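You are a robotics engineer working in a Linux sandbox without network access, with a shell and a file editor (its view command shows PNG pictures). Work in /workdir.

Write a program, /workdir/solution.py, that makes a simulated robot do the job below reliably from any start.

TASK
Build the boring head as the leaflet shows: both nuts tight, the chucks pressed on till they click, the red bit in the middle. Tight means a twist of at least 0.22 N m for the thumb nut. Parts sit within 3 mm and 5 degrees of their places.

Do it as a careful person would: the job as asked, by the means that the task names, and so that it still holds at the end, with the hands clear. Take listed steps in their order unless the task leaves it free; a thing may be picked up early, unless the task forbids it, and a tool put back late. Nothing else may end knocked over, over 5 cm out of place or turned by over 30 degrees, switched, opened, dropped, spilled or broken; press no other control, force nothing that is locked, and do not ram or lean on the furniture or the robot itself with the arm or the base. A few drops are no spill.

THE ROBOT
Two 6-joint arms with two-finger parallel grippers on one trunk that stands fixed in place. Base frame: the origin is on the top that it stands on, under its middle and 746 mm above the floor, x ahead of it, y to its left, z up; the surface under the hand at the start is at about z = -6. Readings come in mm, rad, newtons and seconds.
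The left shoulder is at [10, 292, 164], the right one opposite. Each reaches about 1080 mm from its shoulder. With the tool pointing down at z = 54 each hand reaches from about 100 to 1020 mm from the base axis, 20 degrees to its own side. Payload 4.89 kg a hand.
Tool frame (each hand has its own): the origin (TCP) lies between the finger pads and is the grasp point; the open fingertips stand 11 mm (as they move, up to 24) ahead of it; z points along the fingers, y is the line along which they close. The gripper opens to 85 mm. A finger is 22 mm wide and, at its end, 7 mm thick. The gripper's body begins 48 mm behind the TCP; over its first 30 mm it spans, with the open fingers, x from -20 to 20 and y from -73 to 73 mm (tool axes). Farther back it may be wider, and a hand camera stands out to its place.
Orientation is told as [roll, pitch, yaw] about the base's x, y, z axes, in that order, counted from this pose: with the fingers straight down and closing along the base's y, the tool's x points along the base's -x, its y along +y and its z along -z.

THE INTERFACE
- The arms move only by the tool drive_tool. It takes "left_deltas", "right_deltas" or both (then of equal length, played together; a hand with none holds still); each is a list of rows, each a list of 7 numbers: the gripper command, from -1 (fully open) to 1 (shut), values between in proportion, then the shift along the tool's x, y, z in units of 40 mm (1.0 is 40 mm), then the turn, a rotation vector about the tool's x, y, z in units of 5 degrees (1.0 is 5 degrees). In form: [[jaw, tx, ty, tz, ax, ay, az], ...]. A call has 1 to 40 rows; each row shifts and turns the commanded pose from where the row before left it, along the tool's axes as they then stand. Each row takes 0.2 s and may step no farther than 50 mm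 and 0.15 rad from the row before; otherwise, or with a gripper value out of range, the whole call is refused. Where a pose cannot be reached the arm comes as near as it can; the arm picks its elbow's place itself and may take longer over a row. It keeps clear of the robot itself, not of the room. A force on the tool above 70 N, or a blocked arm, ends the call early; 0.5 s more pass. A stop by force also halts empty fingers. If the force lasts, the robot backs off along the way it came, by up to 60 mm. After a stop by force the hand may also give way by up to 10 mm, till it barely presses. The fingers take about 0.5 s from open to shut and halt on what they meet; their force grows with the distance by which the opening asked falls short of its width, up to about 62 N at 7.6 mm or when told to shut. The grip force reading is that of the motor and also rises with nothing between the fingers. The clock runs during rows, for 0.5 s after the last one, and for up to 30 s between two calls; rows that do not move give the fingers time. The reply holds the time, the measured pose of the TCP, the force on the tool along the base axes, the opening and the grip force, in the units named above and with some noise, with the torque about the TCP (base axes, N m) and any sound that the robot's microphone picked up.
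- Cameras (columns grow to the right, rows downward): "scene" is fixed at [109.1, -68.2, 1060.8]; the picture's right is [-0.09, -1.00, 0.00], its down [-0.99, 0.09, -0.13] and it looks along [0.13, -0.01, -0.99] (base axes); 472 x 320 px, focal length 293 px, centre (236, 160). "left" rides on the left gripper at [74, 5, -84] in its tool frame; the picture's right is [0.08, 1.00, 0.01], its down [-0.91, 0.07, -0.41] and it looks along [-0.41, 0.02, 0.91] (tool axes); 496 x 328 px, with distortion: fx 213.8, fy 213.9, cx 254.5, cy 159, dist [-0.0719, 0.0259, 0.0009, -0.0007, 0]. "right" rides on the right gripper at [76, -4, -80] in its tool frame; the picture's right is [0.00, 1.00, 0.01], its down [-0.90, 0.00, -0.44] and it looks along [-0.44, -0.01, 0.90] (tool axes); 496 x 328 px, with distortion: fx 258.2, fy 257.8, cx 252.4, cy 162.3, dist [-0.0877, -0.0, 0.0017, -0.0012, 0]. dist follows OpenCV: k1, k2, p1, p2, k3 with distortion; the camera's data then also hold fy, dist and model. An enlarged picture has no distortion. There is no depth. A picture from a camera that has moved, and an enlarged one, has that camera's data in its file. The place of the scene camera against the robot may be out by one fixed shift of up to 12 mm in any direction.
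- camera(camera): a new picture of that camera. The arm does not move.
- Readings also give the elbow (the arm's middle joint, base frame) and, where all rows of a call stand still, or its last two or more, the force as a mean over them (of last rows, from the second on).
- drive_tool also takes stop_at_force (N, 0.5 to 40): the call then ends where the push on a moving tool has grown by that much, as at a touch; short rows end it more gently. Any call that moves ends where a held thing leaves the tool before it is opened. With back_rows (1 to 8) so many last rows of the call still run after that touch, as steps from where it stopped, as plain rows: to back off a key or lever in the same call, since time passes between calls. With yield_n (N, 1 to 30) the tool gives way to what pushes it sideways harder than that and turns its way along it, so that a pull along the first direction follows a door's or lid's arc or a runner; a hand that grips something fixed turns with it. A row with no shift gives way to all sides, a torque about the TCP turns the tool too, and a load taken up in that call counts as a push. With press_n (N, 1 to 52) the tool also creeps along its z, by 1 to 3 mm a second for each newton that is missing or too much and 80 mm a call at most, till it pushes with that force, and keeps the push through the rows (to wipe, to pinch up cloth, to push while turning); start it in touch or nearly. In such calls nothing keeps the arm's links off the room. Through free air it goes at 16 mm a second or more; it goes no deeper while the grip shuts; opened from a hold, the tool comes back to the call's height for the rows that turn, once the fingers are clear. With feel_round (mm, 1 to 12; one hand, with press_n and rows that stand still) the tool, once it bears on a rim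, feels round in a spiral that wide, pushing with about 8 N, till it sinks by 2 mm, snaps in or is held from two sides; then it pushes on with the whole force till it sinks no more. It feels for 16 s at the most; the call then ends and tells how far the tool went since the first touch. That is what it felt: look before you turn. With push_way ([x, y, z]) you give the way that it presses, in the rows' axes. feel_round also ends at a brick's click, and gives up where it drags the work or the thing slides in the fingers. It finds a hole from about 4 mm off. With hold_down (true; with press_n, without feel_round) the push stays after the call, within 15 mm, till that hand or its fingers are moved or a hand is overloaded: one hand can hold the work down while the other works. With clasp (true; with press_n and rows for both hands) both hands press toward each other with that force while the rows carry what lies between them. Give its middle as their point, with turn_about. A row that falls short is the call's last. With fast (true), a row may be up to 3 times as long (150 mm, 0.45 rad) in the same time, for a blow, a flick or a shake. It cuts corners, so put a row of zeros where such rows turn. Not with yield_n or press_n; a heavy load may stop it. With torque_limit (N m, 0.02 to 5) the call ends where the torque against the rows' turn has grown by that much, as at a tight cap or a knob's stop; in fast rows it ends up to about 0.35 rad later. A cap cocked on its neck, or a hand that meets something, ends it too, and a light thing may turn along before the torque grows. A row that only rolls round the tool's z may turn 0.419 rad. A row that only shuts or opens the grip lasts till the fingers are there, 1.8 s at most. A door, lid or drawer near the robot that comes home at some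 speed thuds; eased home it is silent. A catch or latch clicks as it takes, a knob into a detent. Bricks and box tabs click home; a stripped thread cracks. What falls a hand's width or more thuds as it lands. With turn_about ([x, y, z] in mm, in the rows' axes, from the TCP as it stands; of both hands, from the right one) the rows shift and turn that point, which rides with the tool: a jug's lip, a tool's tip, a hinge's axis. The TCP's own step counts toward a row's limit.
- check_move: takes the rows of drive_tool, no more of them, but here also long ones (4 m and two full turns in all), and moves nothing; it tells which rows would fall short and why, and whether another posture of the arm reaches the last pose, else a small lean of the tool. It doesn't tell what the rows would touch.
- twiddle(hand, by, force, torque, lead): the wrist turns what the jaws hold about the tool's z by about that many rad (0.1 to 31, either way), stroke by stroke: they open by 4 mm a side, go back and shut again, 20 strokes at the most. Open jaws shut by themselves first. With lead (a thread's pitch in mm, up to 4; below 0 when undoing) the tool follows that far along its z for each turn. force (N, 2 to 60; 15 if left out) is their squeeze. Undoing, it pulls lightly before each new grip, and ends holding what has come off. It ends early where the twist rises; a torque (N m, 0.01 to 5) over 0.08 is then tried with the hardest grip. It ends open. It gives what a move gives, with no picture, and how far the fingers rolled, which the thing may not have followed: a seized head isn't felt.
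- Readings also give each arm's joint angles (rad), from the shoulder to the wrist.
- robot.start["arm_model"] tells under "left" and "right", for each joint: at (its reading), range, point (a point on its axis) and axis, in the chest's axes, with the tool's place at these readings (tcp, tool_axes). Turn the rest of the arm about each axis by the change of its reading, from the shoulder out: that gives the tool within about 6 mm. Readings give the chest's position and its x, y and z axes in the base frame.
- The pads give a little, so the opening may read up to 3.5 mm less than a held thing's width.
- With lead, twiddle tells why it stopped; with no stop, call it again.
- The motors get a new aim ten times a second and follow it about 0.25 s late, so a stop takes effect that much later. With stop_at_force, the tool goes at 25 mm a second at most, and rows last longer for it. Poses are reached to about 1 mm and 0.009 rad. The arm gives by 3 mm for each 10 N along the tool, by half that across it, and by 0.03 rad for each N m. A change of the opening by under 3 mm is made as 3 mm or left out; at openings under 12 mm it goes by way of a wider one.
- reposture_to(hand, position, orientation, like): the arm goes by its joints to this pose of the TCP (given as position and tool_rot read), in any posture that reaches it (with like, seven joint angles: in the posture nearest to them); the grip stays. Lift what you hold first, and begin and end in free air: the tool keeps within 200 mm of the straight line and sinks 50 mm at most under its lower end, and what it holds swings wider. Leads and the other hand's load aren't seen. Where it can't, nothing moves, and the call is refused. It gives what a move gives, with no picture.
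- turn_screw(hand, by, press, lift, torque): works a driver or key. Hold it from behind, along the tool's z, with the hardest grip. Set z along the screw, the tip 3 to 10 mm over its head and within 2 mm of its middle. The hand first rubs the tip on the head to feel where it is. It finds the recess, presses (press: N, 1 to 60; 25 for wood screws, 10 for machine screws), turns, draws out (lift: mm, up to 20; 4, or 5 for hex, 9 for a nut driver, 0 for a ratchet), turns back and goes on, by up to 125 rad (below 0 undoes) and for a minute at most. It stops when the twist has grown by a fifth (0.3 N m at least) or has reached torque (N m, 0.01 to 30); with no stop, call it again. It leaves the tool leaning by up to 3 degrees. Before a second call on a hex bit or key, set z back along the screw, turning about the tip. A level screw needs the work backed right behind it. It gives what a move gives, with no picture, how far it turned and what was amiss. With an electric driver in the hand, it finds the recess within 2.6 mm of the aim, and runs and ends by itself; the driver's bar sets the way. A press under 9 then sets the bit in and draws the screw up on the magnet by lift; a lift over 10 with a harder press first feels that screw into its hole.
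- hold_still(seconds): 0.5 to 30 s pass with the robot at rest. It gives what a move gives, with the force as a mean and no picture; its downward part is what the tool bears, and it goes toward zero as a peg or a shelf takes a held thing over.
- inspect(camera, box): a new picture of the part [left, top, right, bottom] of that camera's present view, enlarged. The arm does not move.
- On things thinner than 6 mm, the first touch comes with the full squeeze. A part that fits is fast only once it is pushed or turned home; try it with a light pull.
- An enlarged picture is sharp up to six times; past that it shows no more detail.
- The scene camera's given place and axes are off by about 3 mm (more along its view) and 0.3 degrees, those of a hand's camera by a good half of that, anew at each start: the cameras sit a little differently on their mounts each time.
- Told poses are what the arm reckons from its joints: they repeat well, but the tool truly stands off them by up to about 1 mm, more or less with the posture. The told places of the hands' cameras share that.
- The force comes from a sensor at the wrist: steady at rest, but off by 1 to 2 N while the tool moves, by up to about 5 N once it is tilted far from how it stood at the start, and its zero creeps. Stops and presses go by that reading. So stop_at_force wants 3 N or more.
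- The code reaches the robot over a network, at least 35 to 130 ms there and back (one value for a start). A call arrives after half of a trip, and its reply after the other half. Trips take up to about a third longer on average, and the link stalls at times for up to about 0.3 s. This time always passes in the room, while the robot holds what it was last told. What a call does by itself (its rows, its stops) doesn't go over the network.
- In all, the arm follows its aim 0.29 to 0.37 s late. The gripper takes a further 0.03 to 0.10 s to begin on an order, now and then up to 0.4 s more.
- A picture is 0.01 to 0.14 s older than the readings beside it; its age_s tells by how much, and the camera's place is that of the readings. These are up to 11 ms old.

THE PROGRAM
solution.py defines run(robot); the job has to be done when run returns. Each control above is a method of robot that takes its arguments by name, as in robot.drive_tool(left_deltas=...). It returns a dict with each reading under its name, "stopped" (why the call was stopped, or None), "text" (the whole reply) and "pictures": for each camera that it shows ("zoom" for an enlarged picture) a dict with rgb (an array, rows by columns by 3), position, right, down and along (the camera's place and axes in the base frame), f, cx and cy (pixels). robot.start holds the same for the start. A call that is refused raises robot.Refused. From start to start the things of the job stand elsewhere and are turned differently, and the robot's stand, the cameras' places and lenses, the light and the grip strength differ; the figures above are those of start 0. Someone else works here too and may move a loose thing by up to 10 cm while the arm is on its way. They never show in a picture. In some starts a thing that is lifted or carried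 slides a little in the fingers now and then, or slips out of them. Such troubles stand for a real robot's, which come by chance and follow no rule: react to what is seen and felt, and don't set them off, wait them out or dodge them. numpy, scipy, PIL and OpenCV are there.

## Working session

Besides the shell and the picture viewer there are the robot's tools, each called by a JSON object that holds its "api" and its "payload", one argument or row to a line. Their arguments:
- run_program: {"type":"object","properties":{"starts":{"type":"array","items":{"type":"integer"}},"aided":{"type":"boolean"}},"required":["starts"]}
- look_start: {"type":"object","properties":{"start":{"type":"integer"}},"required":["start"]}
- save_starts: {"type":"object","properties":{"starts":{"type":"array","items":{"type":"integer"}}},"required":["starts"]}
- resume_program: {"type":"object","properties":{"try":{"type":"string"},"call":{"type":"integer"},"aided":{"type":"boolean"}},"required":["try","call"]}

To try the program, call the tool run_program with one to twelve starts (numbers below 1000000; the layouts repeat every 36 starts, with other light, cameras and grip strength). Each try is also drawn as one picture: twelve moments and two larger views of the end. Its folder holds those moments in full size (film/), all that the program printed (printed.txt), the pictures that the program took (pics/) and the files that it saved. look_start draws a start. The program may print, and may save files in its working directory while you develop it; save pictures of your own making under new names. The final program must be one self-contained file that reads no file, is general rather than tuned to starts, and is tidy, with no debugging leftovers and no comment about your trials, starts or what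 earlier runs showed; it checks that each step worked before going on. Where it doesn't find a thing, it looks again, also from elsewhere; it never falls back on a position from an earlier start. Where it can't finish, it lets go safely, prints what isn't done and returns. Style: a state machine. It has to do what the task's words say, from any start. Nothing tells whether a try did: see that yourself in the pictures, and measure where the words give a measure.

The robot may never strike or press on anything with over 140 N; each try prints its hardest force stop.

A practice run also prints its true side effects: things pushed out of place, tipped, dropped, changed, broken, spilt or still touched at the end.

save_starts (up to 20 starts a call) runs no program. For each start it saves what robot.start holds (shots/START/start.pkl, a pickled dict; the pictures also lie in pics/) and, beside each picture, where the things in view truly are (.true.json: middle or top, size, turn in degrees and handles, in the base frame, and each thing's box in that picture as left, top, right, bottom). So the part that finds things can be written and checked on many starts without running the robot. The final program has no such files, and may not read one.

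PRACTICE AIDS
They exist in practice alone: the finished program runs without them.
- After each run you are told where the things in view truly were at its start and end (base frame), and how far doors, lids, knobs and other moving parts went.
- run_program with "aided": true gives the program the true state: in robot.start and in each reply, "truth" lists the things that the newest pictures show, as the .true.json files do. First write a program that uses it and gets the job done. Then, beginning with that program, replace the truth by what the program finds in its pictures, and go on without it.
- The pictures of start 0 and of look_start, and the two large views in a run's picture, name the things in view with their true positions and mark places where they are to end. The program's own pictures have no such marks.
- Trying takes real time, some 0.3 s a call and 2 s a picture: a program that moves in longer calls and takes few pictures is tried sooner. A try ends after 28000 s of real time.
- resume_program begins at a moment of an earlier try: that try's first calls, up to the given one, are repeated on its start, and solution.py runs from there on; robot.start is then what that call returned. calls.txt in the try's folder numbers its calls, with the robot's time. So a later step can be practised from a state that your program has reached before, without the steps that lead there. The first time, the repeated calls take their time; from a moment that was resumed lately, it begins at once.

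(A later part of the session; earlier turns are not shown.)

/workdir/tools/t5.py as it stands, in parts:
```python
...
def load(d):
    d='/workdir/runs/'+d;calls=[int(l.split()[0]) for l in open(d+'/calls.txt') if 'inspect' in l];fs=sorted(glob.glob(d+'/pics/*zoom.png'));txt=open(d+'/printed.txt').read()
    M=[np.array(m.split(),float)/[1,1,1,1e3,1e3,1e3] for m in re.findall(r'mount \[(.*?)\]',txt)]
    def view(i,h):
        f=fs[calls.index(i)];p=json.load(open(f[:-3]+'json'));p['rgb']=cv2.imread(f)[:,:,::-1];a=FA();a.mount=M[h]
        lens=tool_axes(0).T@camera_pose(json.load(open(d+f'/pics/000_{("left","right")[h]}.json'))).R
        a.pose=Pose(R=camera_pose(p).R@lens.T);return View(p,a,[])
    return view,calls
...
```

```bash
cd /workdir && cat src/60_job.py
```

```text
# ---------------------------------------------------------------- the job

SURVEY_POINTS = ((330, 350), (130, 130), (400, 40))
MOST_SETBACKS, MOST_STEPS = 12, 160


class State(Enum):
    SURVEY = auto()
    CALIBRATE = auto()
    CHOOSE = auto()
    SEARCH = auto()
    EXAMINE = auto()
    APPROACH = auto()
    PICK = auto()
    LAY_DOWN = auto()
    INSERT = auto()
    FASTEN = auto()
    CHECK = auto()
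    RECOVER = auto()
    FINISH = auto()
    END = auto()


class Job:
    """The state machine: the method named like a state does its work and returns the next state."""

    def __init__(self, robot):
        self.robot, self.scene, self.todo = robot, Scene(), list(SEATS)
        self.arms = left, right = Arm(robot, "left", 1), Arm(robot, "right", -1)
        left.other, right.other, self.arm = right, left, left
        self.part, self.views, self.lost_at = None, [], None
        self.setbacks, self.steps, self.searches = 0, 0, 0
        self.troubles, self.moved_aside, self.first_sight = [], [], None

    def run(self):
        state = State.SURVEY
        while state is not State.END:
            self.steps += 1
            if self.steps > MOST_STEPS or self.setbacks > MOST_SETBACKS:
                state = State.FINISH
            try:
                state = getattr(self, state.name.lower())()
            except (Setback, self.robot.Refused) as trouble:
                print(f"{state.name}: {trouble}")
                self.setbacks += 1
                self.troubles.append(self.part)
                state = State.END if state is State.FINISH else State.RECOVER
        for seat in self.todo:
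            print(f"Not done: the {seat.kind.name} at {seat.x * self.scene.scale:+.0f} mm along the housing.")

    @property
    def seat(self):
        return self.todo[0]

    @property
    def housing(self):
        return self.scene.of(HOUSING)[0]

    def space(self):
        return Space(self.arm, self.scene, self.part if self.arm.load else None)

    def on_seat(self, height):
        return self.housing.out([self.seat.x, 0, height])

    def seat_poses(self):
        """The poses in which the part would be at home; a gear's teeth must meet its neighbour's gaps."""
        if self.part.kind is not self.seat.kind:
            return []
        yaw = self.housing.pose.yaw
        if self.part.kind is SPINDLE and self.scene.seated[-1].kind is SPINDLE:
            yaw = 2 * yaw - self.scene.seated[-1].pose.yaw + TOOTH / 2
        spins = np.arange(0, 2 * np.pi, self.part.kind.period or 15 * DEG)
        return [Pose(self.on_seat(self.seat.home), attitude(yaw + spin)) for spin in spins]

    def park(self, arm, clear_of=None):
        pose = Space(arm, self.scene).parking(clear_of)
        return norm(pose.p - arm.pose.p) < 10 or Space(arm, self.scene).reach(pose, WIDE_OPEN)

    def engage(self, arm, point=None):
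        """Makes an arm the working one and parks the other."""
        self.arm = arm
        if not (self.park(arm.other, point) or self.park(arm) and self.park(arm.other, point)):
            raise Setback(f"there is no way to park the {arm.other.name} arm")

    def prospect(self, arm):
        """A cost for fetching the part with an arm."""
        part = self.part
        parked = Space(arm.other, self.scene).parking(part.middle)
        plans = Space(arm, self.scene, other_at=parked).plans(part, self.seat_poses())
        return (plans[0].cost if plans else 99) + norm(part.middle - arm.shoulder) / 100 + 2 * (arm is not self.arm)

    def face(self, point, distance):
        """Turns a camera on the point: that of the nearer arm, or else the other's."""
        for arm in sorted(self.arms, key=lambda arm: norm(point - arm.shoulder) - 200 * (arm is self.arm)):
            self.engage(arm, point)
            if self.space().face(point, distance):
                return True
        return False

    def come_over(self, point, height, opening):
        """Brings the upright fingers over a point; returns the tool's pose for their tips at the point."""
        arm, space = self.arm, self.space()
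        tools = [Pose(point + fingertip(opening) * Z, tool_axes(arm.pose.yaw + yaw)) for yaw in np.arange(0, 360, 15) * DEG]
        tools.sort(key=lambda tool: space.effort(tool) + space.crowding(tool.shifted(12 * Z), opening, 1))
        tool = next((t for t in tools[:6] if space.reach(t.shifted(height * Z), opening or arm.asked, [t])), None)
        if tool is None:
            raise Setback("there is no way to the housing")
        return tool

    def touch(self, point, force=0, shaft=0):
        """Sets the shut fingers on a level face near the point and presses; returns how far over the point it lies.

        Where a shaft of some length stands on the face, the fingers come open and hold it straight.
        """
        arm, opening = self.arm, 24 if shaft else 0
        tool = self.come_over(point, shaft + 24, opening)
        arm.grip(opening)
        if not arm.feel(tool.shifted(-7 * Z), step=3):
            raise Setback("the fingers felt nothing where a face was expected")
        if force:
            arm.grip(0)
            arm.press(force)
        height = arm.pose.p[2] - tool.p[2]
        arm.grip(opening)
        arm.rise(shaft + HOVER)
        return height

    def study(self, part):
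        """Close pictures of a part from two sides."""
        views, distance = [], 160 + 0.6 * part.radius
        while len(views) < 2 and self.space().face(part.middle, distance, views[0].camera.p if views else None):
            views.append(self.arm.look(part.middle, part.radius + 22))
        if not views:
            raise Setback(f"there is no place from which to see the {part.kind.name}")
        return views

    def is_on_seat(self, part, height):
        """Whether the part stands upright on the seat's axis, with its foot under the height."""
        x, y, z = part.pose.p - self.on_seat(height)
        return part.kind is self.seat.kind and np.hypot(x, y) < 2.5 and z < 0 and part.pose.tilt < 6 * DEG

    def hover(self):
        """Brings the open hand over the best grasp of the part that it can get to, and returns that plan."""
        space = self.space()
        for plan in space.plans(self.part, self.seat_poses())[:60]:
            if space.reach(plan.tool.shifted(HOVER * Z), plan.opening, [plan.tool]):
                return plan
        raise Setback(f"the {self.arm.name} hand has no way to take the {self.part.kind.name}")

    def sight_load(self):
        """The held part as the camera sees it, in the tool's frame."""
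        arm, part = self.arm, self.part
        views = [arm.look(part.middle, part.radius + 8)]
        readings = [fit(part.at(part.pose.shifted(slide * arm.pose.z)), views, slack((0.15, 0.3, 3), (0.3, 5, 8), 0.01), (4, 3, 2, 1.5),
                        axes=arm.pose.R) for slide in (0, 4, 8, -4)]
        seen = max(readings, key=lambda t: t.score + 0.03 * (t is readings[0]))
        seen.pose = arm.pose.inv() * seen.pose
        return seen

    def has_slid(self):
        """Compares how the part sits in the fingers with how it sat when taken, and notes any change."""
        arm, then, now = self.arm, self.first_sight, self.sight_load()
        change = now.pose * then.pose.inv()
        if now.score < 0.7 * then.score or norm(now.middle - then.middle) < 1.5 and angle_between(now.pose.z, then.pose.z) < 4 * DEG:
            return False
        arm.load, self.first_sight = arm.load._replace(hold=change * arm.load.hold), now
        self.part.pose = arm.pose * arm.load.hold
        return True

    def lose(self, part):
        self.scene.things, self.lost_at = self.scene.besides(part), part.middle
        self.scene.mark_unseen(part.middle, np.inf)
        return State.SEARCH

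    # ------------------------------------------------------------ states

    def survey(self):
        """Looks over the whole table from high up for the large things."""
        for arm in self.arms:
            arm.rise(max(0, 400 - arm.pose.p[2]))
        for arm, (x, y) in product(self.arms[::-1], SURVEY_POINTS):
            self.engage(arm)
            if self.space().face(np.array([x + 40 * self.setbacks, y * arm.side, 0]), 450):
                self.views += arm.look_around()
        self.scene.find_housing(self.views)
        if not self.scene.of(HOUSING):
            raise Setback("the housing is not to be seen")
        self.scene.find_large(self.views)
        self.lost_at = self.housing.middle
        return State.CALIBRATE

    def calibrate(self):
        """Sees the housing from all sides and touches it: that fixes its place and the camera's mount."""
        arm, scene, views = self.arm.other if self.arm.calibrated else self.arm, self.scene, []
        self.engage(arm)
        for yaw, x, distance in ((-135, 0, 250), (-90, -50, 170), (-30, 0, 180), (30, 0, 250), (90, 50, 170), (135, 0, 180)):
            space, point = self.space(), self.housing.out([x, 0, BLOCK_TOP])
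            if space.reach(space.vantage(point, distance, heading(point - arm.shoulder) + yaw * DEG, 0, 20 * DEG), WIDE_OPEN):
                views.append(arm.look(point, 0.48 * distance))
        others = scene.besides(self.housing)
        seen = self.housing.at(self.housing.pose)
        fit(seen, views, slack((4, 4, 4), scale=0 if arm.other.calibrated else 0.02), (6, 4, 3, 2, 1.5), others, arm=arm)
        if len(views) < 3 or seen.score < LIKELY:
            raise Setback("the housing could not be measured")
        point = seen.out([20, 0, BLOCK_TOP])
        error = self.touch(point)
        seen.pose = seen.pose.shifted(error * Z)
        arm.mount[2] -= error
        arm.calibrated = True
        if not arm.other.calibrated:
            self.housing.pose, self.housing.scale, self.housing.score = seen.pose, seen.scale, 1.0
            scene.table, scene.scale = seen.pose.p[2], seen.scale
            return State.CALIBRATE
        arm.offset = self.housing.pose.p - seen.pose.p
        arm.pose = arm.pose.shifted(arm.offset)
        for thing in others:
            thing.pose = Pose([*thing.pose.p[:2], scene.table], thing.pose.R)
            thing.scale = thing.scale if thing.kind is LEAFLET else scene.scale
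            fit(thing, self.views, slack((4, 4, 0.3)), (5, 3, 2), scene.besides(thing))
        scene.find_small(self.views)
        return State.CHOOSE

    def choose(self):
        """Picks the part for the next seat, or a neighbour that stands in the way of it."""
        if not self.todo:
            return State.FINISH
        parts = self.scene.loose(self.seat.kind)
        if not parts or any(map(self.scene.lacks, GRIPS)) and self.scene.blind_spot(self.lost_at) is not None:
            return State.SEARCH
        self.part = min(parts, key=lambda t: (self.troubles.count(t) // 2, t.score < SURE, norm(t.middle - self.arm.pose.p)))
        if self.troubles.count(self.part) > 1:
            for other in self.scene.loose(BEARING, SPINDLE, COVER, NUT, CHUCK):
                if other not in [self.part, *self.moved_aside] and other.distance(self.part.surface(8)).min() < 22:
                    return self.move_aside(other)
        return State.EXAMINE

    def move_aside(self, part):
        self.part, self.lost_at = part, part.middle
        self.moved_aside.append(part)
        self.scene.mark_unseen(part.middle, 60)
        return State.EXAMINE

    def search(self):
        """Looks for missing parts: closely at doubtful ones, then where it has not looked, at last under the gears."""
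        scene = self.scene
        for part in scene.loose(*GRIPS):
            if part.score <= SURE:
                if not (self.face(part.middle, 180) and scene.confirm(part, self.study(part))):
                    scene.things.remove(part)
                    scene.mark_unseen(part.middle, 40, False)
                return State.CHOOSE
        point = scene.blind_spot(self.lost_at)
        if point is not None:
            scene.mark_unseen(point, 60, False)
            if self.face(point, 340 - 50 * self.searches):
                views = self.arm.look_around()
                scene.find_large(views)
                scene.find_small(views)
            return State.CHOOSE
        for gear in scene.loose(SPINDLE):
            if gear not in self.moved_aside:
                return self.move_aside(gear)
        self.searches += 1
        scene.mark_unseen(self.lost_at, np.inf)
        return State.CHOOSE if self.searches < 3 else State.FINISH

    def examine(self):
        """Chooses the arm for the part and measures it closely; a part that is on its seat already stays there."""
        part, troubles = self.part, self.troubles.count(self.part)
        prospects = {arm: self.prospect(arm) for arm in self.arms}
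        arms = [arm for arm in sorted(self.arms, key=prospects.get) if prospects[arm] < min(prospects.values()) + 50]
        self.engage(arms[troubles % len(arms)], part.middle)
        self.views, self.arm.clicked = self.study(part), False
        if not self.scene.confirm(part, self.views):
            return self.lose(part)
        return State.FASTEN if self.is_on_seat(part, self.seat.caught) and (troubles % 3 or part.kind is NUT) else State.APPROACH

    def approach(self):
        """Goes over the part and measures it once more from there."""
        self.hover()
        self.views.append(self.arm.look(self.part.middle, self.part.radius + 12))
        return State.PICK if self.scene.confirm(self.part, self.views) else self.lose(self.part)

    def pick(self):
        """Takes the part, checks its width between the fingers and lifts it."""
        arm, part, plan = self.arm, self.part, self.hover()
        arm.feel(plan.tool.shifted(-plan.grip.feel * Z), force=5, step=4)
        if arm.pose.p[2] > plan.tool.p[2] + 3:
            raise Setback(f"the fingers met something over the {part.kind.name}")
        arm.grip(0)
        width = plan.grip.width * part.scale
        if not -4 < arm.opening - width < 2.5:
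            raise Setback(f"the fingers shut to {arm.opening:.1f} mm, which is not the {part.kind.name}'s width")
        miss = arm.pose.inv() * plan.tool
        arm.load = Load(part, Pose(miss.p * (X + Z), turn(rotvec(miss.R) * Y)) * plan.tool.inv() * part.pose, width)
        self.searches, self.first_sight = 0, self.sight_load()
        arm.rise(max(HOVER, self.scene.table + CRUISE_FLOOR - part.surface(8)[:, 2].min()))
        return State.INSERT if plan.direct else State.LAY_DOWN

    def lay_down(self):
        """Sets the held part on a free spot, so that it can be taken again in a better way."""
        arm, part, space = self.arm, self.part, self.space()
        spots = list(space.free_spots((part.middle + self.housing.middle) / 2))
        goals = (goal for _, goal in space.set_downs(arm.load, arm.pose, spots))
        goal = next((goal for goal in goals if space.reach(goal.shifted(30 * Z), arm.load.width, [goal])), None)
        if goal is None:
            raise Setback(f"there is no place to lay the {part.kind.name}")
        if self.has_slid():
            return State.LAY_DOWN
        arm.feel(goal.shifted(-6 * Z), step=3)
        arm.grip(min(WIDE_OPEN, arm.load.width + 16))
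        arm.rise(HOVER + 15)
        return State.CHOOSE

    def insert(self):
        """Lowers the held part onto its seat by touch, and lets go once it is caught there."""
        arm, part, seat, space = self.arm, self.part, self.seat, self.space()
        entry, caught, home = (self.on_seat(height)[2] for height in (seat.entry, seat.caught, seat.home))
        goals = (goal for _, goal in space.seatings(arm.load, self.seat_poses()))
        goal = next((g for g in goals if space.reach(g.shifted((entry - home + 22) * Z), arm.load.width, [g])), None)
        if goal is None:
            return State.LAY_DOWN
        if self.has_slid():
            return State.INSERT
        arm.move(goal.shifted((entry - home + 8) * Z))
        arm.feel(goal.shifted(-3 * Z), force=7)
        for search in (0, 3, 5):
            if part.pose.p[2] > caught and search:
                arm.press(8, feel_round=search)
            if part.pose.p[2] > caught:
                self.wiggle()
                arm.feel(arm.pose.shifted((home - 3 - part.pose.p[2]) * Z), force=10)
        if part.pose.p[2] > caught:
            raise Setback(f"the {part.kind.name} stands {part.pose.p[2] - home:.1f} mm over its seat")
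        if part.pose.p[2] > home + 1.2 and part.kind not in (NUT, WASHER):
            arm.press(22)
        arm.grip(arm.load.width + 9)
        arm.rise(part.pose.p[2] + part.height + fingertip(0) + 24 - arm.pose.p[2])
        return State.FASTEN

    def wiggle(self):
        """Turns the held part to and fro about its axis under a light push."""
        axis, angles = Pose(self.part.pose.p), np.sin(np.linspace(0, 2 * np.pi, 24)) * (0.5 if self.part.kind.large else 10) * DEG
        self.arm.press(10, [axis * Pose(R=turn(Z, angle)) * axis.inv() * self.arm.pose for angle in angles])

    def fasten(self):
        """Screws a nut down, or presses a push fit till it has clicked or is felt to be home."""
        part, seat = self.part, self.seat
        if part.kind is NUT:
            self.tighten()
        elif seat.face and not (part.kind is CHUCK and self.arm.clicked):
            face, shaft = self.on_seat(seat.home + seat.face), round(part.height - seat.face * part.scale)
            if not any(abs(self.touch(face, FIRM_PUSH, shaft)) < limit for limit in (0.8, 1.2, 1.8)):
                raise Setback(f"the {part.kind.name} does not go home")
        return State.CHECK

    def tighten(self):
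        """Turns the nut till it has borne the full twist twice running, down on its washer."""
        arm, nut, grip, lead = self.arm, self.part, GRIPS[NUT][0], THREAD_PITCH * self.scene.scale
        rim = self.on_seat(self.housing.into(nut.pose.p)[2] + grip.height + 1)
        arm.feel(self.come_over(rim, 24, grip.width + 12), step=4)
        down, borne = self.on_seat(self.seat.home + grip.height + 4)[2] + fingertip(grip.width), 0
        for _ in range(9):
            arm.twiddle(3 if borne else 31, 0.01 if borne else lead, torque=NUT_TORQUE)
            borne = borne + 1 if "rose to the torque" in arm.stopped else 0
            if borne == 2 and arm.pose.p[2] < down:
                return
            if borne == 2:
                arm.twiddle(-4, -lead)
                borne = 0
        raise Setback("the nut does not come tight")

    def check(self):
        """Looks whether the part is at home: from where the hand is, and in doubt from two more sides."""
        arm, part, scene = self.arm, self.part, self.scene
        home = part.at(Pose(self.on_seat(self.seat.home), attitude(part.pose.yaw)))
        arm.rise(max(0, home.pose.p[2] + part.height + fingertip(0) + HOVER - arm.pose.p[2]))
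        arm.grip(max(arm.asked, 60))
        views = [arm.look(home.middle, part.radius + 12)]
        seen = fit(home.at(home.pose), views, slack((0.5, 0.5, 2)), (4, 2, 1.5), scene.besides(part))
        if seen.score < SURE or norm(seen.middle - home.middle) > 2:
            seen = fit(seen, self.study(home), slack((2, 2, 3)), (4, 3, 2, 1.5), scene.besides(part))
        if seen.score < LIKELY or norm(seen.middle - home.middle) > 2.8:
            raise Setback(f"the {part.kind.name} is not seen in its place")
        part.pose, part.score = Pose(home.pose.p, seen.pose.R), 1.0
        scene.seated.append(part)
        print(f"The {part.kind.name} at {self.todo.pop(0).x * scene.scale:+.0f} mm is seated.")
        self.setbacks = self.steps = 0
        return State.CHOOSE

    def recover(self):
        """Frees the hand and lifts it; a part that is still held is tried once more and then laid down."""
        arm, part = self.arm, self.part
        if not arm.load:
            arm.grip(min(WIDE_OPEN, arm.opening + 10))
        arm.rise(np.clip(self.scene.table + 230 - arm.pose.p[2], 0, 80))
        if arm.load:
            return State.INSERT if self.setbacks % 2 else State.LAY_DOWN
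        if part in self.scene.loose(*GRIPS):
            self.let_fall(part)
        if all(arm.calibrated for arm in self.arms):
            return State.CHOOSE
        return State.CALIBRATE if self.scene.of(HOUSING) else State.SURVEY

    def let_fall(self, part):
        """Supposes a part that was last known in the air to have dropped onto its seat or onto what lies below."""
        seat, ground = self.seat, self.scene.ground(part.middle[None])[0]
        if self.is_on_seat(part, seat.entry + 100):
            part.pose = Pose(self.on_seat(max(seat.home, seat.caught - 4)), part.pose.R)
        elif part.surface(8)[:, 2].min() > ground + 10:
            part.pose = part.resting(np.r_[part.middle[:2], ground]).pose

    def finish(self):
        arm = self.arm
        if arm.load:
            arm.feel(arm.pose.shifted((self.scene.table - arm.pose.p[2]) * Z), step=4)
        arm.grip(min(WIDE_OPEN, arm.opening + 10))
        arm.rise(max(0, self.scene.table + 230 - arm.pose.p[2]))
        self.park(arm)
        return State.END


def run(robot):
    Job(robot).run()
```

```bash
cd /workdir && cat src/90_dev.py; for f in tools/build.sh tools/exp.sh tools/sum.sh tools/pr.sh tools/g.sh tools/last.sh tools/runlog.py tools/replay.py tools/mock.py tools/env.py tools/sub.py exp/y1.py; do echo "#### $f"; cat $f; done; ls runs | tail -30; ls tools exp
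```

```text
# ================================================================ development harness
import pickle, time, traceback, sys, re
np.set_printoptions(precision=1, suppress=True, linewidth=220)
class _Rec:
    def __init__(s, robot):
        s.robot, s.Refused, s.start, s.log, s.t = robot, robot.Refused, robot.start, [], 0
        s.keep('start', {}, robot.start)
    def keep(s, name, k, r):
        r = dict(r)
        r['pictures'] = {n: dict(p, rgb=cv2.imencode('.png', p['rgb'])[1]) for n, p in r.get('pictures', {}).items() if name in ('camera', 'inspect')}
        s.log.append((name, k, r)); s.t = r.get('time_s', s.t)
    def __getattr__(s, name):
        def call(**k):
            if s.t > 2300 or len(s.log) > 1800 or 'JOB' in globals() and (len(JOB.troubles) > 9 or JOB.steps > 70): raise SystemError('dev limit')
            r = getattr(s.robot, name)(**k); s.keep(name, k, r)
            h = 'left' if 'left_deltas' in k or k.get('hand') == 'left' else 'right'
            if name == 'check_move':
                if 'every row' not in r['text']: print('     x', len(k[h+'_deltas']), r['text'][:150].replace('\n', ' '))
            elif name in ('drive_tool', 'twiddle'):
                ex = [l for l in r['text'].split('\n') if not l.startswith(('left_', 'right_', 'chest', 'head pan', 'time_s', 'left joints', 'right joints', 'stopped', 'stops so far')) and l != r['stopped']]
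                o = ' '.join(f'{a[:5]}{b:.0f}' for a, b in k.items() if a in ('press_n', 'feel_round', 'stop_at_force'))
                st = re.sub(r'stopped in row \d+ \(\w+ hand\): |; the commanded pose.*', '', r['stopped'] or ''); st = 'TOUCH' if 'as much as was asked' in st else 'SANK' if 'it sank' in st else st[:110]
                if ex or o or st: print(f"  #{len(s.log)-1} {name[:2]} {o} p{np.array(r[h+'_position'])} F{np.array(r[h+'_ft_force']).round().astype(int)} o{r[h+'_opening']}", st, re.sub(r'the \w+ tool went since the first touch', '', str(ex or ''))[:200])
            return r
        return call
def _t(t): return f"{t.kind.name} {t.score:.2f} {t.middle} t{t.pose.tilt/DEG:.0f} y{t.pose.yaw/DEG:.0f}"
_N = {'ball bearing':BEARING,'geared spindle':SPINDLE,'thumb nut':NUT,'quick chuck':CHUCK,'gear cover':COVER,'thick washer':WASHER,'red dowel bit':RED_BIT,'black dowel bit':BLACK_BIT}
def _true(p):
    t = next((e[2].get('truth') for e in JOB.robot.log[::-1] if e[0] == 'drive_tool'), None) or []
    t = [x for x in (t['things'] if isinstance(t, dict) else t) if _N.get(x['name']) is p.kind]
    if not t: return ''
    x = min(t, key=lambda x: norm(x['centre'] - p.middle)); return f"TRUE{x['centre'] - p.middle} t{x['tilt']}"
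def _wrap(cls, name, before=None, after=None):
    f = getattr(cls, name)
    def g(self, *a, **k):
        b = before(self, *a) if before else None
        r = f(self, *a, **k)
        if after: after(self, r, b, *a)
        return r
    setattr(cls, name, g)
_SC = []
for _s in State:
    if _s is not State.END:
        _wrap(Job, _s.name.lower(), lambda j, n=_s.name: (_SC.append((len(j.robot.log)-1, n, len(j.todo), [(t.kind.name, t.pose.p, t.pose.R, t.scale, t.score, t in j.scene.seated, t is j.part) for t in j.scene.things])), n != 'CHOOSE' and print(f"{j.robot.t:.0f}s #{len(j.robot.log)-1} >{n} {j.arm.name[0]} {j.part.kind.name if j.part else ''}")))
_wrap(Job, 'calibrate', None, lambda j, r, b: print('   mount', j.arm.mount * [1, 1, 1, 1000, 1000, 1000], 'offset', j.arm.offset, f's {j.scene.scale:.4f}', j.housing.pose.p))
_wrap(Job, 'touch', None, lambda j, r, b, p, *a: print(f'   touch {r:+.2f}'))
_wrap(Scene, 'find_small', lambda s, v: list(s.things), lambda s, r, b, v: print('   found', '; '.join(_t(t) for t in s.things if t not in b or not s.seated and t.kind.large), 'LACKS', [k.name for k in GRIPS if s.lacks(k)]))
_wrap(Scene, 'confirm', lambda s, p, v: p.middle, lambda s, r, b, p, v: print('   confirm', r, _t(p), 'moved', p.middle - b, _true(p)))
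_wrap(Space, 'plans', lambda *a: time.process_time(), lambda s, r, b, *a: print(f'   plans {len(r)} {time.process_time()-b:.1f}s', *[f'{p.cost:.1f} {tuple(p.grip)[:4]} o{p.opening:.0f} {p.direct}' for p in r[:1]]))
def _watch(j, r, b):
    b = j.part.at(j.arm.load.hold); print(f'   inhand {j.part.kind.name} {r.score:.2f}', r.middle - b.middle, 'rot', rotvec(r.pose.R @ b.pose.R.T) / DEG, _true(j.part))
_wrap(Job, 'sight_load', None, _watch)
_wrap(Job, 'has_slid', None, lambda j, r, b: r and print('   SLID'))
_wrap(Job, 'insert', None, lambda j, r, b: r is State.FASTEN and print('   foot-home', j.part.kind.name, j.part.pose.p - j.on_seat(j.seat.home)))
_wrap(Job, 'check', None, lambda j, r, b: print('   checked', _true(j.part)))
_fit = fit
def fit(thing, *a, **k):
    p = thing.pose.p; r = _fit(thing, *a, **k)
    if sys._getframe(1).f_code.co_name in ('check', 'calibrate'): print('   fit', sys._getframe(1).f_code.co_name, _t(r), 'moved', r.pose.p - p)
    return r
def run(robot):
    rec = _Rec(robot); t0 = time.time()
    try:
        global JOB; JOB = Job(rec); JOB.run()
    except Exception:
        traceback.print_exc(file=sys.stdout)
    print(f'END sim {rec.t:.0f}s real {time.time()-t0:.0f}s cpu {time.process_time():.0f}s')
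    pickle.dump(rec.log, open('log.pkl', 'wb')); pickle.dump(_SC, open('scenes.pkl', 'wb')); print('\n' * 3000)
#### tools/build.sh
cd /workdir; if [ "$1" = final ]; then cat src/[0-8]*.py > solution.py; else cat src/*.py > solution.py; fi; python3 -c "import solution" && wc -l solution.py
#### tools/exp.sh
cd /workdir; cat src/*.py exp/$1.py > solution.py; python3 -c "import solution"
#### tools/sum.sh
cd /workdir; n=${1:-$(ls runs | tail -1 | cut -d_ -f1)}; date; for d in runs/${n}_*; do echo "== $d seated $(grep -c 'is seated' $d/printed.txt)"; grep -E "^[A-Z_]+: |END|Error|SLID|passed its limit|thud|crack" $d/printed.txt | cut -c1-170 | uniq -c | sed 's/^ *//'; done
#### tools/pr.sh
# pr.sh RUN FROM_PATTERN NLINES [exclude]
cd /workdir; grep . runs/$1/printed.txt | sed "s/  */ /g" | cut -c1-${W:-190} | awk "/$2/{f=1} f" | grep -vE "${4:-CHOOSE}" | head -${3:-60}
#### tools/g.sh
# g.sh RUN PATTERN BEFORE AFTER [count]
cd /workdir; grep . runs/$1/printed.txt | sed "s/  */ /g" | cut -c1-${W:-150} | grep -B$3 -A$4 -m${5:-1} "$2"; echo ..........
#### tools/last.sh
cd /workdir; n=$(ls runs | tail -1 | cut -d_ -f1); for d in runs/${n}_*; do echo "== $d"; grep . $d/printed.txt | tail -n ${1:-200} | sed "s/stopped in row.*TOUCH.*/TOUCH/; s/  */ /g; s/; the commanded pose is now the measured one//" | cut -c1-${2:-330}; done
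#### tools/runlog.py
exec(open('/workdir/tools/env.py').read())
import re
class Run:
    class Refused(Exception): pass
    def __init__(s,d):
        s.d=d=glob.glob(f'/workdir/runs/{d}')[0];s.log=pickle.load(open(d+'/log.pkl','rb'));s.start=s.log[0][2];s.txt=open(d+'/printed.txt').read()
        s.arms={'left':Arm(s,'left',1),'right':Arm(s,'right',-1)};l,r=s.arms.values();l.other,r.other=r,l
        m=re.findall(r'mount \[(.*?)\] offset \[(.*?)\] s (\S+) \[(.*?)\]',s.txt);f=lambda t:np.array(t.split(),float)
        for a,e in zip((l,r),m): a.mount=f(e[0])/[1,1,1,1e3,1e3,1e3];a.offset=f(e[1]);s.scale=float(e[2]);s.hp=f(e[3]);s.table=s.hp[2]
    def reply(s,i):
        r=dict(s.log[i][2]);r['pictures']={n:dict(p,rgb=cv2.imdecode(p['rgb'],1)) for n,p in r['pictures'].items()};return r
    def camera(s,camera): return s.reply(1 if camera=='left' else 2)
    def inspect(s,**k): return s.reply(s.i)
    def view(s,i):
        while s.log[i][0]!='inspect': i-=1
        s.i=i
        for a in s.arms.values(): a.note(next(e[2] for e in s.log[i::-1] if a.name+'_position' in e[2]))
        a=s.arms[s.log[i][1]['camera']];v=a.picture([0]*4);v.tool=a.pose;v.i=i;return v
    def views(s,a,b): return [s.view(i) for i in range(a,b+1) if s.log[i][0]=='inspect']
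    def truth(s,i):
        t=s.log[i][2].get('truth',[]);t=t['things'] if isinstance(t,dict) else t
        return [true_thing(x,s.scale) for x in t if x['name'] in NAMES]
    def near(s,v,kind=None):
        return min((t for t in s.truth(v.i) if kind in(None,t.kind)),key=lambda t:norm(v.project(t.middle)-v.size/2))
#### tools/replay.py
exec(open('/workdir/tools/runlog.py').read())
_m=open('/workdir/tools/mock.py').read();exec(_m[_m.index('from scipy'):_m.index("if __name__")])
KK={k.name:k for k in list(globals().values()) if isinstance(k,Kind)}
def job_at(r,call,state=None):
    """the Job as it stood at the last state entered at or before that call, on a mock robot"""
    S=pickle.load(open(r.d+'/scenes.pkl','rb'));c,n,todo,th=[e for e in S if e[0]<=call and state in(None,e[1])][-1]
    st=dict(r.start,pictures={'left':r.reply(1)['pictures']['left'],'right':r.reply(2)['pictures']['right']})
    rb=Mock(st);j=Job(rb);sc=j.scene;sc.table,sc.scale=r.table,r.scale;j.todo=SEATS[len(SEATS)-todo:]
    for k,p,R,s,q,seated,me in th:
        t=Thing(KK[k],Pose(p,R),s);t.score=q;sc.things.append(t)
        if seated: sc.seated.append(t)
        if me: j.part=t
    sc.seated.sort(key=lambda t:([s.kind for s in SEATS].index(t.kind),j.housing.into(t.middle)[0]))
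    sc.place_bench(Pose(j.housing.pose.p,attitude(wrap(j.housing.pose.yaw-np.pi/2,np.pi))))
    e=next(e[2] for e in r.log[c::-1] if 'left_position' in e[2])
    for a in j.arms:
        rb.P[a.name]=Pose(e[a.name+'_position'],tool_axes(*e[a.name+'_tool_rot'][::-1]));a.calibrated=True
    for a in j.arms:a.note(rb.reply())
    return j
def top(j,c,half=130,extra=(),k=2.5):
    g=np.arange(-half,half,1/k);P=np.stack(np.meshgrid(c[0]-g,c[1]-g,indexing='ij'),-1).reshape(-1,2);H=np.zeros(len(P))
    for z in (2,5,9,15,22,28,45,70,100,160):
        for b in j.scene.things+j.scene.fixtures+TRUNK:
            H[b.distance(np.c_[P,np.full(len(P),j.scene.table+z)],1)<0]=z
    im=cv2.applyColorMap((np.sqrt(H/160)*255).astype(np.uint8).reshape(len(g),-1),cv2.COLORMAP_VIRIDIS)
    for pts,col in extra:
        for p in pts: cv2.circle(im,(int((c[1]-p[1]+half)*k),int((c[0]-p[0]+half)*k)),1,col,-1)
    return im
def crop(v,t,T,rad=45,size=300):
    im=cv2.copyMakeBorder(draw(v,T,k=4),900,900,900,900,0);c=(v.project(t.middle)*4).astype(int)+900;h=int(rad*v.pixels_per_mm(t.middle)*4)
    return cv2.resize(im[c[1]-h:c[1]+h,c[0]-h:c[0]+h],(size,size),interpolation=cv2.INTER_AREA)
#### tools/mock.py
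# kinematic stand-in for the robot, with things placed from saved truth; tests the planning alone
exec(open('/workdir/tools/env.py').read())
from scipy.spatial.transform import Rotation
class Mock:
    class Refused(Exception): pass
    def __init__(s,st):
        s.st=st;s.P={h:Pose(st[h+'_position'],tool_axes(0)) for h in('left','right')};s.o={'left':85,'right':85};s.start=s.reply();s.n=0
    def reply(s):
        r=dict(stopped=None,text='')
        for h,P in s.P.items():
            q=Linkage(1 if h=='left' else -1).joints(P,.2)
            r.update({h+'_position':list(P.p),h+'_tool_rot':list(Rotation.from_matrix(P.R@np.diag([-1.,1,-1])).as_euler('xyz')),h+'_joint angles':list(np.insert(q,2,0)),h+'_opening':s.o[h]})
        return r
    def camera(s,camera): return s.st
    def check_move(s,**k): return dict(text='every row is in reach')
    def drive_tool(s,**k):
        h='left' if 'left_deltas' in k else 'right'
        for r in k[h+'_deltas']:
            r=np.array(r);assert norm(r[1:4])*40<50 and norm(r[4:])*5*DEG<.15;s.P[h]=s.P[h]*Pose(r[1:4]*40,turn(r[4:],5*DEG));s.o[h]=(1-r[0])*42.5;s.n+=1
        return s.reply()
if __name__=='__main__':
  import os
  for s in map(int,sys.argv[1:]):
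    st=pickle.load(open(f'shots/{s}/start.pkl','rb'));rb=Mock(st);j=Job(rb);sc=j.scene
    sc.table,sc.scale,_,th=pickle.load(open(f'out/scene{s}.pkl','rb'));KK={k.name:k for k in list(globals().values()) if isinstance(k,Kind)};print('==',s)
    for n,p,R,q in th: sc.things.append(Thing(KK[n],Pose(p,R),sc.scale));sc.things[-1].score=q
    truth=pickle.load(open(f'runs/011_start{s}/log.pkl','rb'))[1];T=[true_thing(t,sc.scale) for t in truth if t['name'] in NAMES]
    d=np.median([u.middle-t.middle for t in sc.things for u in T if u.kind is t.kind and norm(u.middle-t.middle)<12],axis=0);sc.table+=d[2]
    for t in sc.things:t.pose=t.pose.shifted(d)
    for u in T:
        u.score=.9;low=u.surface(2)[:,2].min()-sc.table
        if low<3:u.pose=u.pose.shifted(-low*Z)
    sc.things=[t for t in sc.things if t.kind not in GRIPS and not(t.kind is LEAFLET and s in(18,73)) or t.kind in GRIPS and sum(u.kind is t.kind for u in T)<count_of(t.kind) and not any(clash(t,u) for u in T)]+T
    sc.place_bench(Pose(j.housing.pose.p,attitude(wrap(j.housing.pose.yaw-np.pi/2,np.pi))))
    for a in j.arms:a.rise(400-a.pose.p[2])
    while j.todo:
        if j.choose() is State.SEARCH: print('missing',j.seat.kind.name);j.todo.pop(0);continue
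        part=j.part;arms=sorted(j.arms,key=j.prospect)
        for a in arms:
            t0=time.time();n=rb.n;j.engage(a,part.middle);f=j.space().face(part.middle,170);t1=time.time();sp=j.space();pl=sp.plans(part,j.seat_poses());t2=time.time()
            p=next((p for p in pl[:60] if sp.reach(p.tool.shifted(HOVER*Z),p.opening)),None)
            if not(p and f and p.cost<7+31*(part.kind is CHUCK)+3*(part.kind is WASHER)) or time.time()-t0>6:
                print(f'{part.kind.name} {part.score:.2f} {part.middle.round()} t{part.pose.tilt/DEG:.0f} {a.name} face {f} {t1-t0:.1f}+{t2-t1:.1f}+{time.time()-t2:.1f}s rows {rb.n-n} plans {len(pl)}',p and (round(float(p.cost),1),tuple(p.grip)[:4],round(p.opening),p.direct,round(float(p.tool.R[2,1]),2)),a.other.pose.p.round())
            if p:break
        part.pose=j.seat_poses()[0];sc.seated.append(part);j.todo.pop(0)
#### tools/env.py
import sys,glob,pickle,time,json
sys.path.insert(0,'/workdir/tools')
from mont import mont
for f in sorted(glob.glob('/workdir/src/[0-8]*.py')): exec(compile(open(f).read(),f,'exec'))
np.set_printoptions(precision=2,suppress=True,linewidth=200)
cv2.setNumThreads(1)
NAMES={'ball bearing':BEARING,'geared spindle':SPINDLE,'thumb nut':NUT,'quick chuck':CHUCK,'gear cover':COVER,'thick washer':WASHER,'red dowel bit':RED_BIT,'black dowel bit':BLACK_BIT}
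def draw(v,things,others=(),k=2,block=False):
    im=cv2.resize((v.rgb-10).astype(np.uint8)[:,:,::-1],None,fx=k,fy=k,interpolation=cv2.INTER_CUBIC)
    if block:
        g=np.stack(np.meshgrid(np.arange(4,v.size[0]-4,6),np.arange(4,v.size[1]-4,6)),-1).reshape(-1,2);c=v.camera;d=np.c_[(g-v.centre)/v.f,np.ones(len(g))]@c.R.T;P=c.p+d*(-c.p[2]/d[:,2:])
        for a in g[~v.shows(P)]: cv2.circle(im,tuple((a*k).astype(int)),1,(255,0,255),-1)
    for t in things:
        for a in v.project(v.outline(t,[o for o in others if o is not t])[0]):cv2.circle(im,tuple(np.round((a*k+(k-1)/2)*16).astype(int)),10,(0,255,0),-1,cv2.LINE_AA,4)
    return im
class FA:
    def __init__(s): s.mount=np.zeros(6);s.offset=np.zeros(3)
def views_from(log,names=None):
    arms={'left':FA(),'right':FA()};vs=[]
    for e in log:
        if names and e['name'] not in names: continue
        p=dict(e['pic'])
        if p['rgb'].ndim<3:p['rgb']=cv2.imdecode(p['rgb'],1)
        a=arms[e['hand']];a.pose=Pose(e['p'],e['R']);sd=1 if e['hand']=='left' else -1;L=Linkage(sd);O=Linkage(-sd)
        b=TRUNK+[Body(a.pose,finger_solids(e['open']))]+[link_body(*l) for l in L.links(np.delete(e['q'],2))[:2]+O.links(O.joints(Pose([380,-sd*520,400],tool_axes(0))))[:2]]
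        vs.append(View(p,a,b))
    return vs,arms
def true_thing(t,s):
    R=attitude(t['yaw']*DEG,t['tilt']*DEG);return Thing(NAMES[t['name']],Pose(np.array(t['centre'])-R[:,2]*t['size'][2]/2,R),s)
#### tools/sub.py
def sub(f,*pairs):
    f='/workdir/src/'+f;s=open(f).read()
    for a,b in zip(pairs[::2],pairs[1::2]):
        if isinstance(a,tuple):
            i=s.index(a[0]);j=s.index(a[1],i+1) if a[1] else len(s);s=s[:i]+b+s[j:]
        else:
            assert s.count(a)==1,(s.count(a),a);s=s.replace(a,b)
    open(f,'w').write(s)
#### exp/y1.py

def run(robot):
    rec = _Rec(robot)
    a = Arm(rec, 'left', 1); a.asked = 0
    P0 = a.pose
    def tr():
        t = rec.log[-1][2].get('truth') or []
        t = [x for x in (t['things'] if isinstance(t, dict) else t) if x['name'] in ('geared spindle', 'ball bearing') and norm(np.array(x['centre'])[:2] - a.pose.p[:2]) < 10]
        print('      t', rec.t, 'tool tilt', round(angle_between(a.pose.z, -Z) / DEG, 1), 'T', (np.array(rec.log[-1][2]['left_ft_torque'])*1000), [(x['centre'], x['tilt']) for x in t])
    def twist(deg, n):
        axis = Pose(a.pose.p)
        return [axis * Pose(R=turn(Z, deg * DEG * np.sin(t))) * axis.inv() * a.pose for t in np.linspace(0, 2 * np.pi, n + 1)[1:]]
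    try:
        for mode in ('yield', 'twist', 'both'):
            for d in ((0, 0), (0.3, 0.5), (1.3, -1)):
                print(mode, d)
                a.move(P0.shifted([*d, 0]))
                a.feel(P0.shifted([*d, -24]), force=5); tr()
                try:
                    if mode == 'yield': a.press(12, 15 * [a.pose], yield_n=1.5)
                    if mode == 'twist': a.press(12, twist(12, 16))
                    if mode == 'both': a.press(12, twist(12, 16), yield_n=1.5)
                except robot.Refused as e: print('refused', e)
                tr()
                a.feel(a.pose.shifted(25 * Z), force=12); tr()
    except Exception:
        traceback.print_exc(file=sys.stdout)
    print('\n' * 3000)
011_start19
011_start4
011_start7
011_start73
011_start8
011_start9
012_start19
013_start12
013_start14
013_start19
014_start0
014_start10
014_start2
015_start0
015_start10
015_start11
015_start2
015_start3
015_start6
016_start10
017_start10
018_start3
019_start1
019_start10
019_start13
019_start2
019_start4
019_start5
019_start8
019_start9
exp:
e1.py
e2.py
e3.py
e4.py
e5.py
e6.py
e7.py
lib0.py
y1.py
y2.py
y3.py

tools:
build.sh
cache.py
env.py
exp.sh
g.sh
last.sh
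m1.py
m2.py
m3.py
m4.py
m5.py
m6.py
measure.py
mock.py
mont.py
pr.sh
replay.py
runlog.py
showlog.py
sub.py
sum.sh
t1.py
t2.py
t3.py
t4.py
t5.py
t6.py
truth.py
v11.py
```

View /workdir/out/b.png

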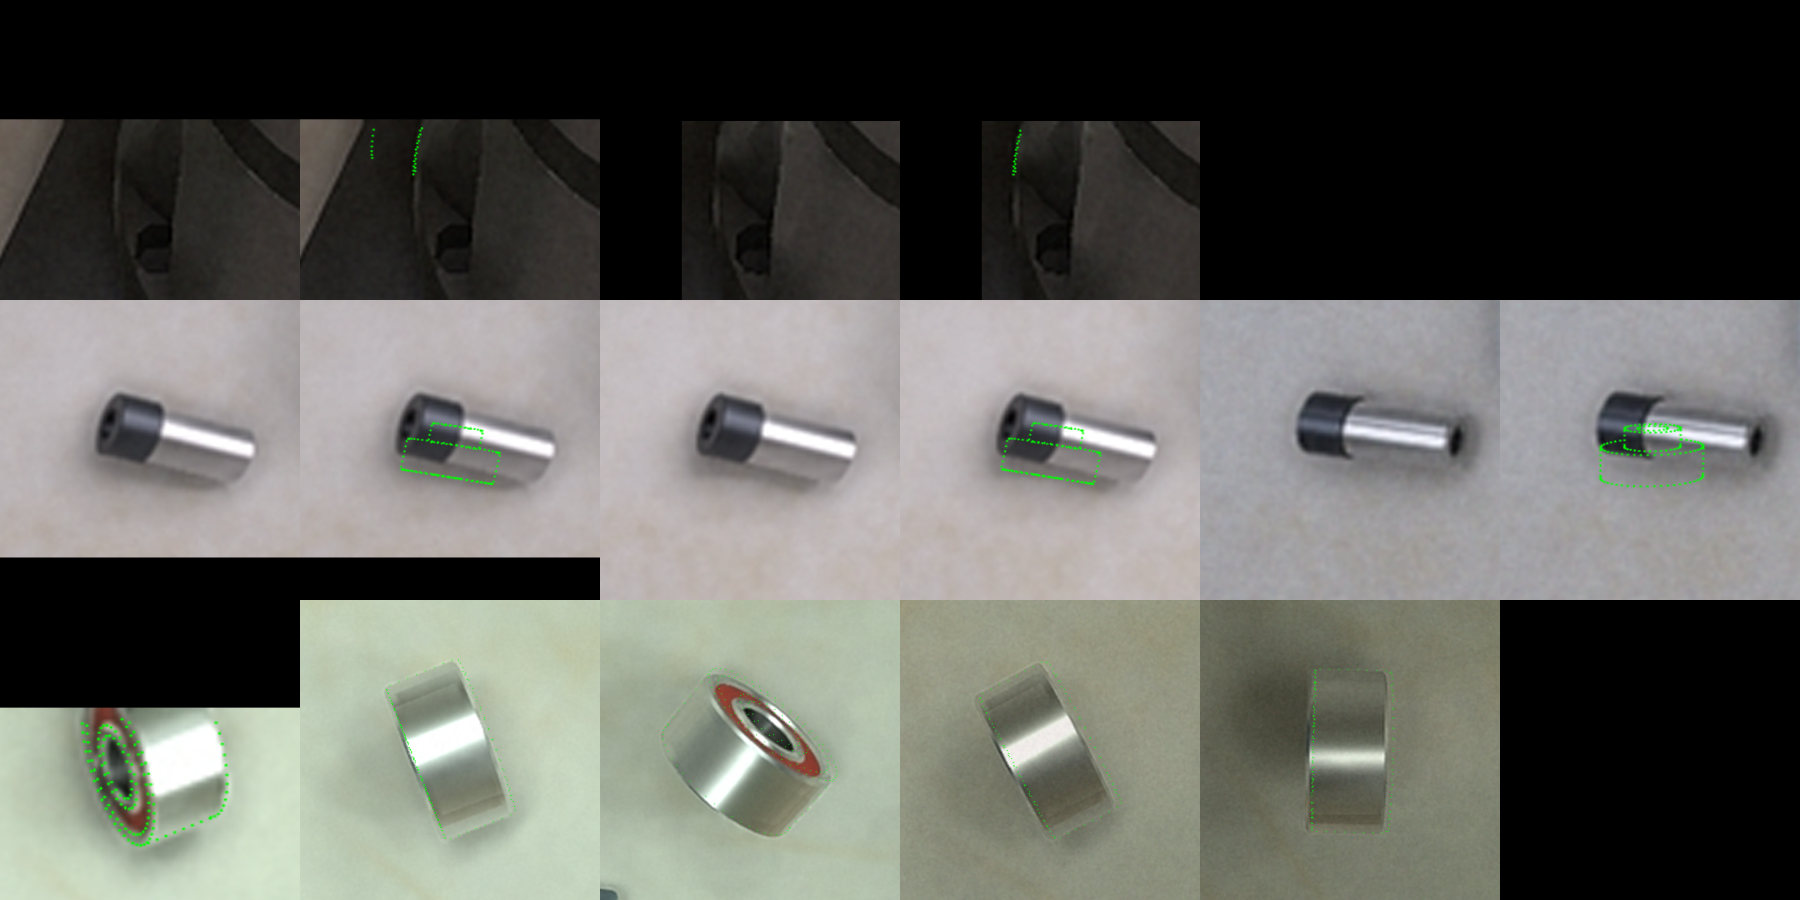

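```bash
cd /workdir && cat > tools/stat1.py <<'E'
import re,glob,collections,numpy as np
D=collections.defaultdict(list)
for f in sorted(glob.glob('runs/01[459]_*/printed.txt')):
    for l in open(f):
        m=re.match(r'\s+confirm (\w+) (\w+(?: bit)?) (\S+) \[(.*?)\] t(\d+) .*?TRUE\[(.*?)\] t(\S+)',l)
        if m:
            e=np.linalg.norm(np.array(m[6].split(),float));D[m[2],'true' if e<5 else 'FALSE',m[1]].append(float(m[3]))
for k in sorted(D): print(k,len(D[k]),np.percentile(D[k],[0,5,25,50,75,100]).round(2))
E
python3 tools/stat1.py; grep -h "feel_" runs/01[459]_*/printed.txt | sed 's/.*\] o[0-9.]* //' | cut -c1-120 | sed 's/[0-9.-]\+/N/g' | sort | uniq -c | sort -rn | head -12; python3 - <<'E'
import pickle,glob,collections
C=collections.Counter()
for f in glob.glob('/workdir/runs/019_*/log.pkl'):
    L=pickle.load(open(f,'rb'));t=L[0][2]['truth'];t=t['things'] if isinstance(t,dict) else t
    for x in t: C[x['name'],round(x.get('tilt',-1)/10)*10]+=1
print(sorted(C.items()));print(t[3])
E
```

```text
('bearing', 'FALSE', 'False') 7 [0.44 0.53 0.76 0.78 0.8  0.83]
('bearing', 'FALSE', 'True') 1 [0.84 0.84 0.84 0.84 0.84 0.84]
('bearing', 'true', 'False') 11 [0.53 0.54 0.54 0.55 0.56 0.57]
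('bearing', 'true', 'True') 106 [0.54 0.76 0.79 0.8  0.83 0.9 ]
('black bit', 'true', 'True') 9 [0.67 0.67 0.68 0.69 0.72 0.73]
('chuck', 'FALSE', 'False') 4 [0.51 0.52 0.57 0.6  0.63 0.7 ]
('chuck', 'FALSE', 'True') 9 [0.51 0.51 0.51 0.51 0.51 0.59]
('chuck', 'true', 'True') 245 [0.51 0.65 0.7  0.72 0.75 0.84]
('cover', 'true', 'True') 24 [0.75 0.78 0.84 0.86 0.87 0.89]
('nut', 'FALSE', 'False') 12 [0.42 0.44 0.51 0.67 0.78 0.81]
('nut', 'FALSE', 'True') 28 [0.51 0.51 0.51 0.6  0.74 0.76]
('nut', 'true', 'True') 40 [0.51 0.68 0.72 0.74 0.74 0.76]
('red bit', 'FALSE', 'False') 1 [0.51 0.51 0.51 0.51 0.51 0.51]
('red bit', 'true', 'False') 15 [0.6  0.6  0.6  0.61 0.61 0.65]
('red bit', 'true', 'True') 4 [0.64 0.64 0.65 0.66 0.68 0.69]
('spindle', 'FALSE', 'False') 4 [0.58 0.6  0.66 0.7  0.73 0.78]
('spindle', 'true', 'False') 2 [0.49 0.49 0.5  0.5  0.5  0.51]
('spindle', 'true', 'True') 105 [0.51 0.52 0.72 0.76 0.78 0.84]
('washer', 'FALSE', 'True') 7 [0.78 0.79 0.8  0.8  0.81 0.81]
('washer', 'true', 'True') 46 [0.69 0.72 0.76 0.79 0.81 0.84]
     38  ['the left tool went since the first touch: [N, N, N]']
     36  ['the right tool went since the first touch: [N, N, N]']
      7  [': [N, N, N]']
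      6 it sank and bears again, or is held from two sides; the commanded pose is now the measured one ['the right tool went sin
      6 it sank and bears again, or is held from two sides; the commanded pose is now the measured one ['the left tool went sinc
      5 SANK [': [N, N, N]']
[(('ball bearing', 0), 24), (('black dowel bit', 0), 13), (('gear cover', 0), 8), (('geared spindle', 0), 23), (('geared spindle', 110), 1), (('head leaflet', 0), 1), (('quick chuck', 90), 24), (('red dowel bit', 0), 7), (('thick washer', 0), 13), (('thick washer', 40), 3), (('thumb nut', 0), 11)]
{'name': 'geared spindle', 'centre': [41.0, 195.0, 25.0], 'size': [47.0, 47.0, 67.0], 'yaw': 24.0, 'tilt': 0, 'foot_top_z': [-8.0, 58.0]}
```

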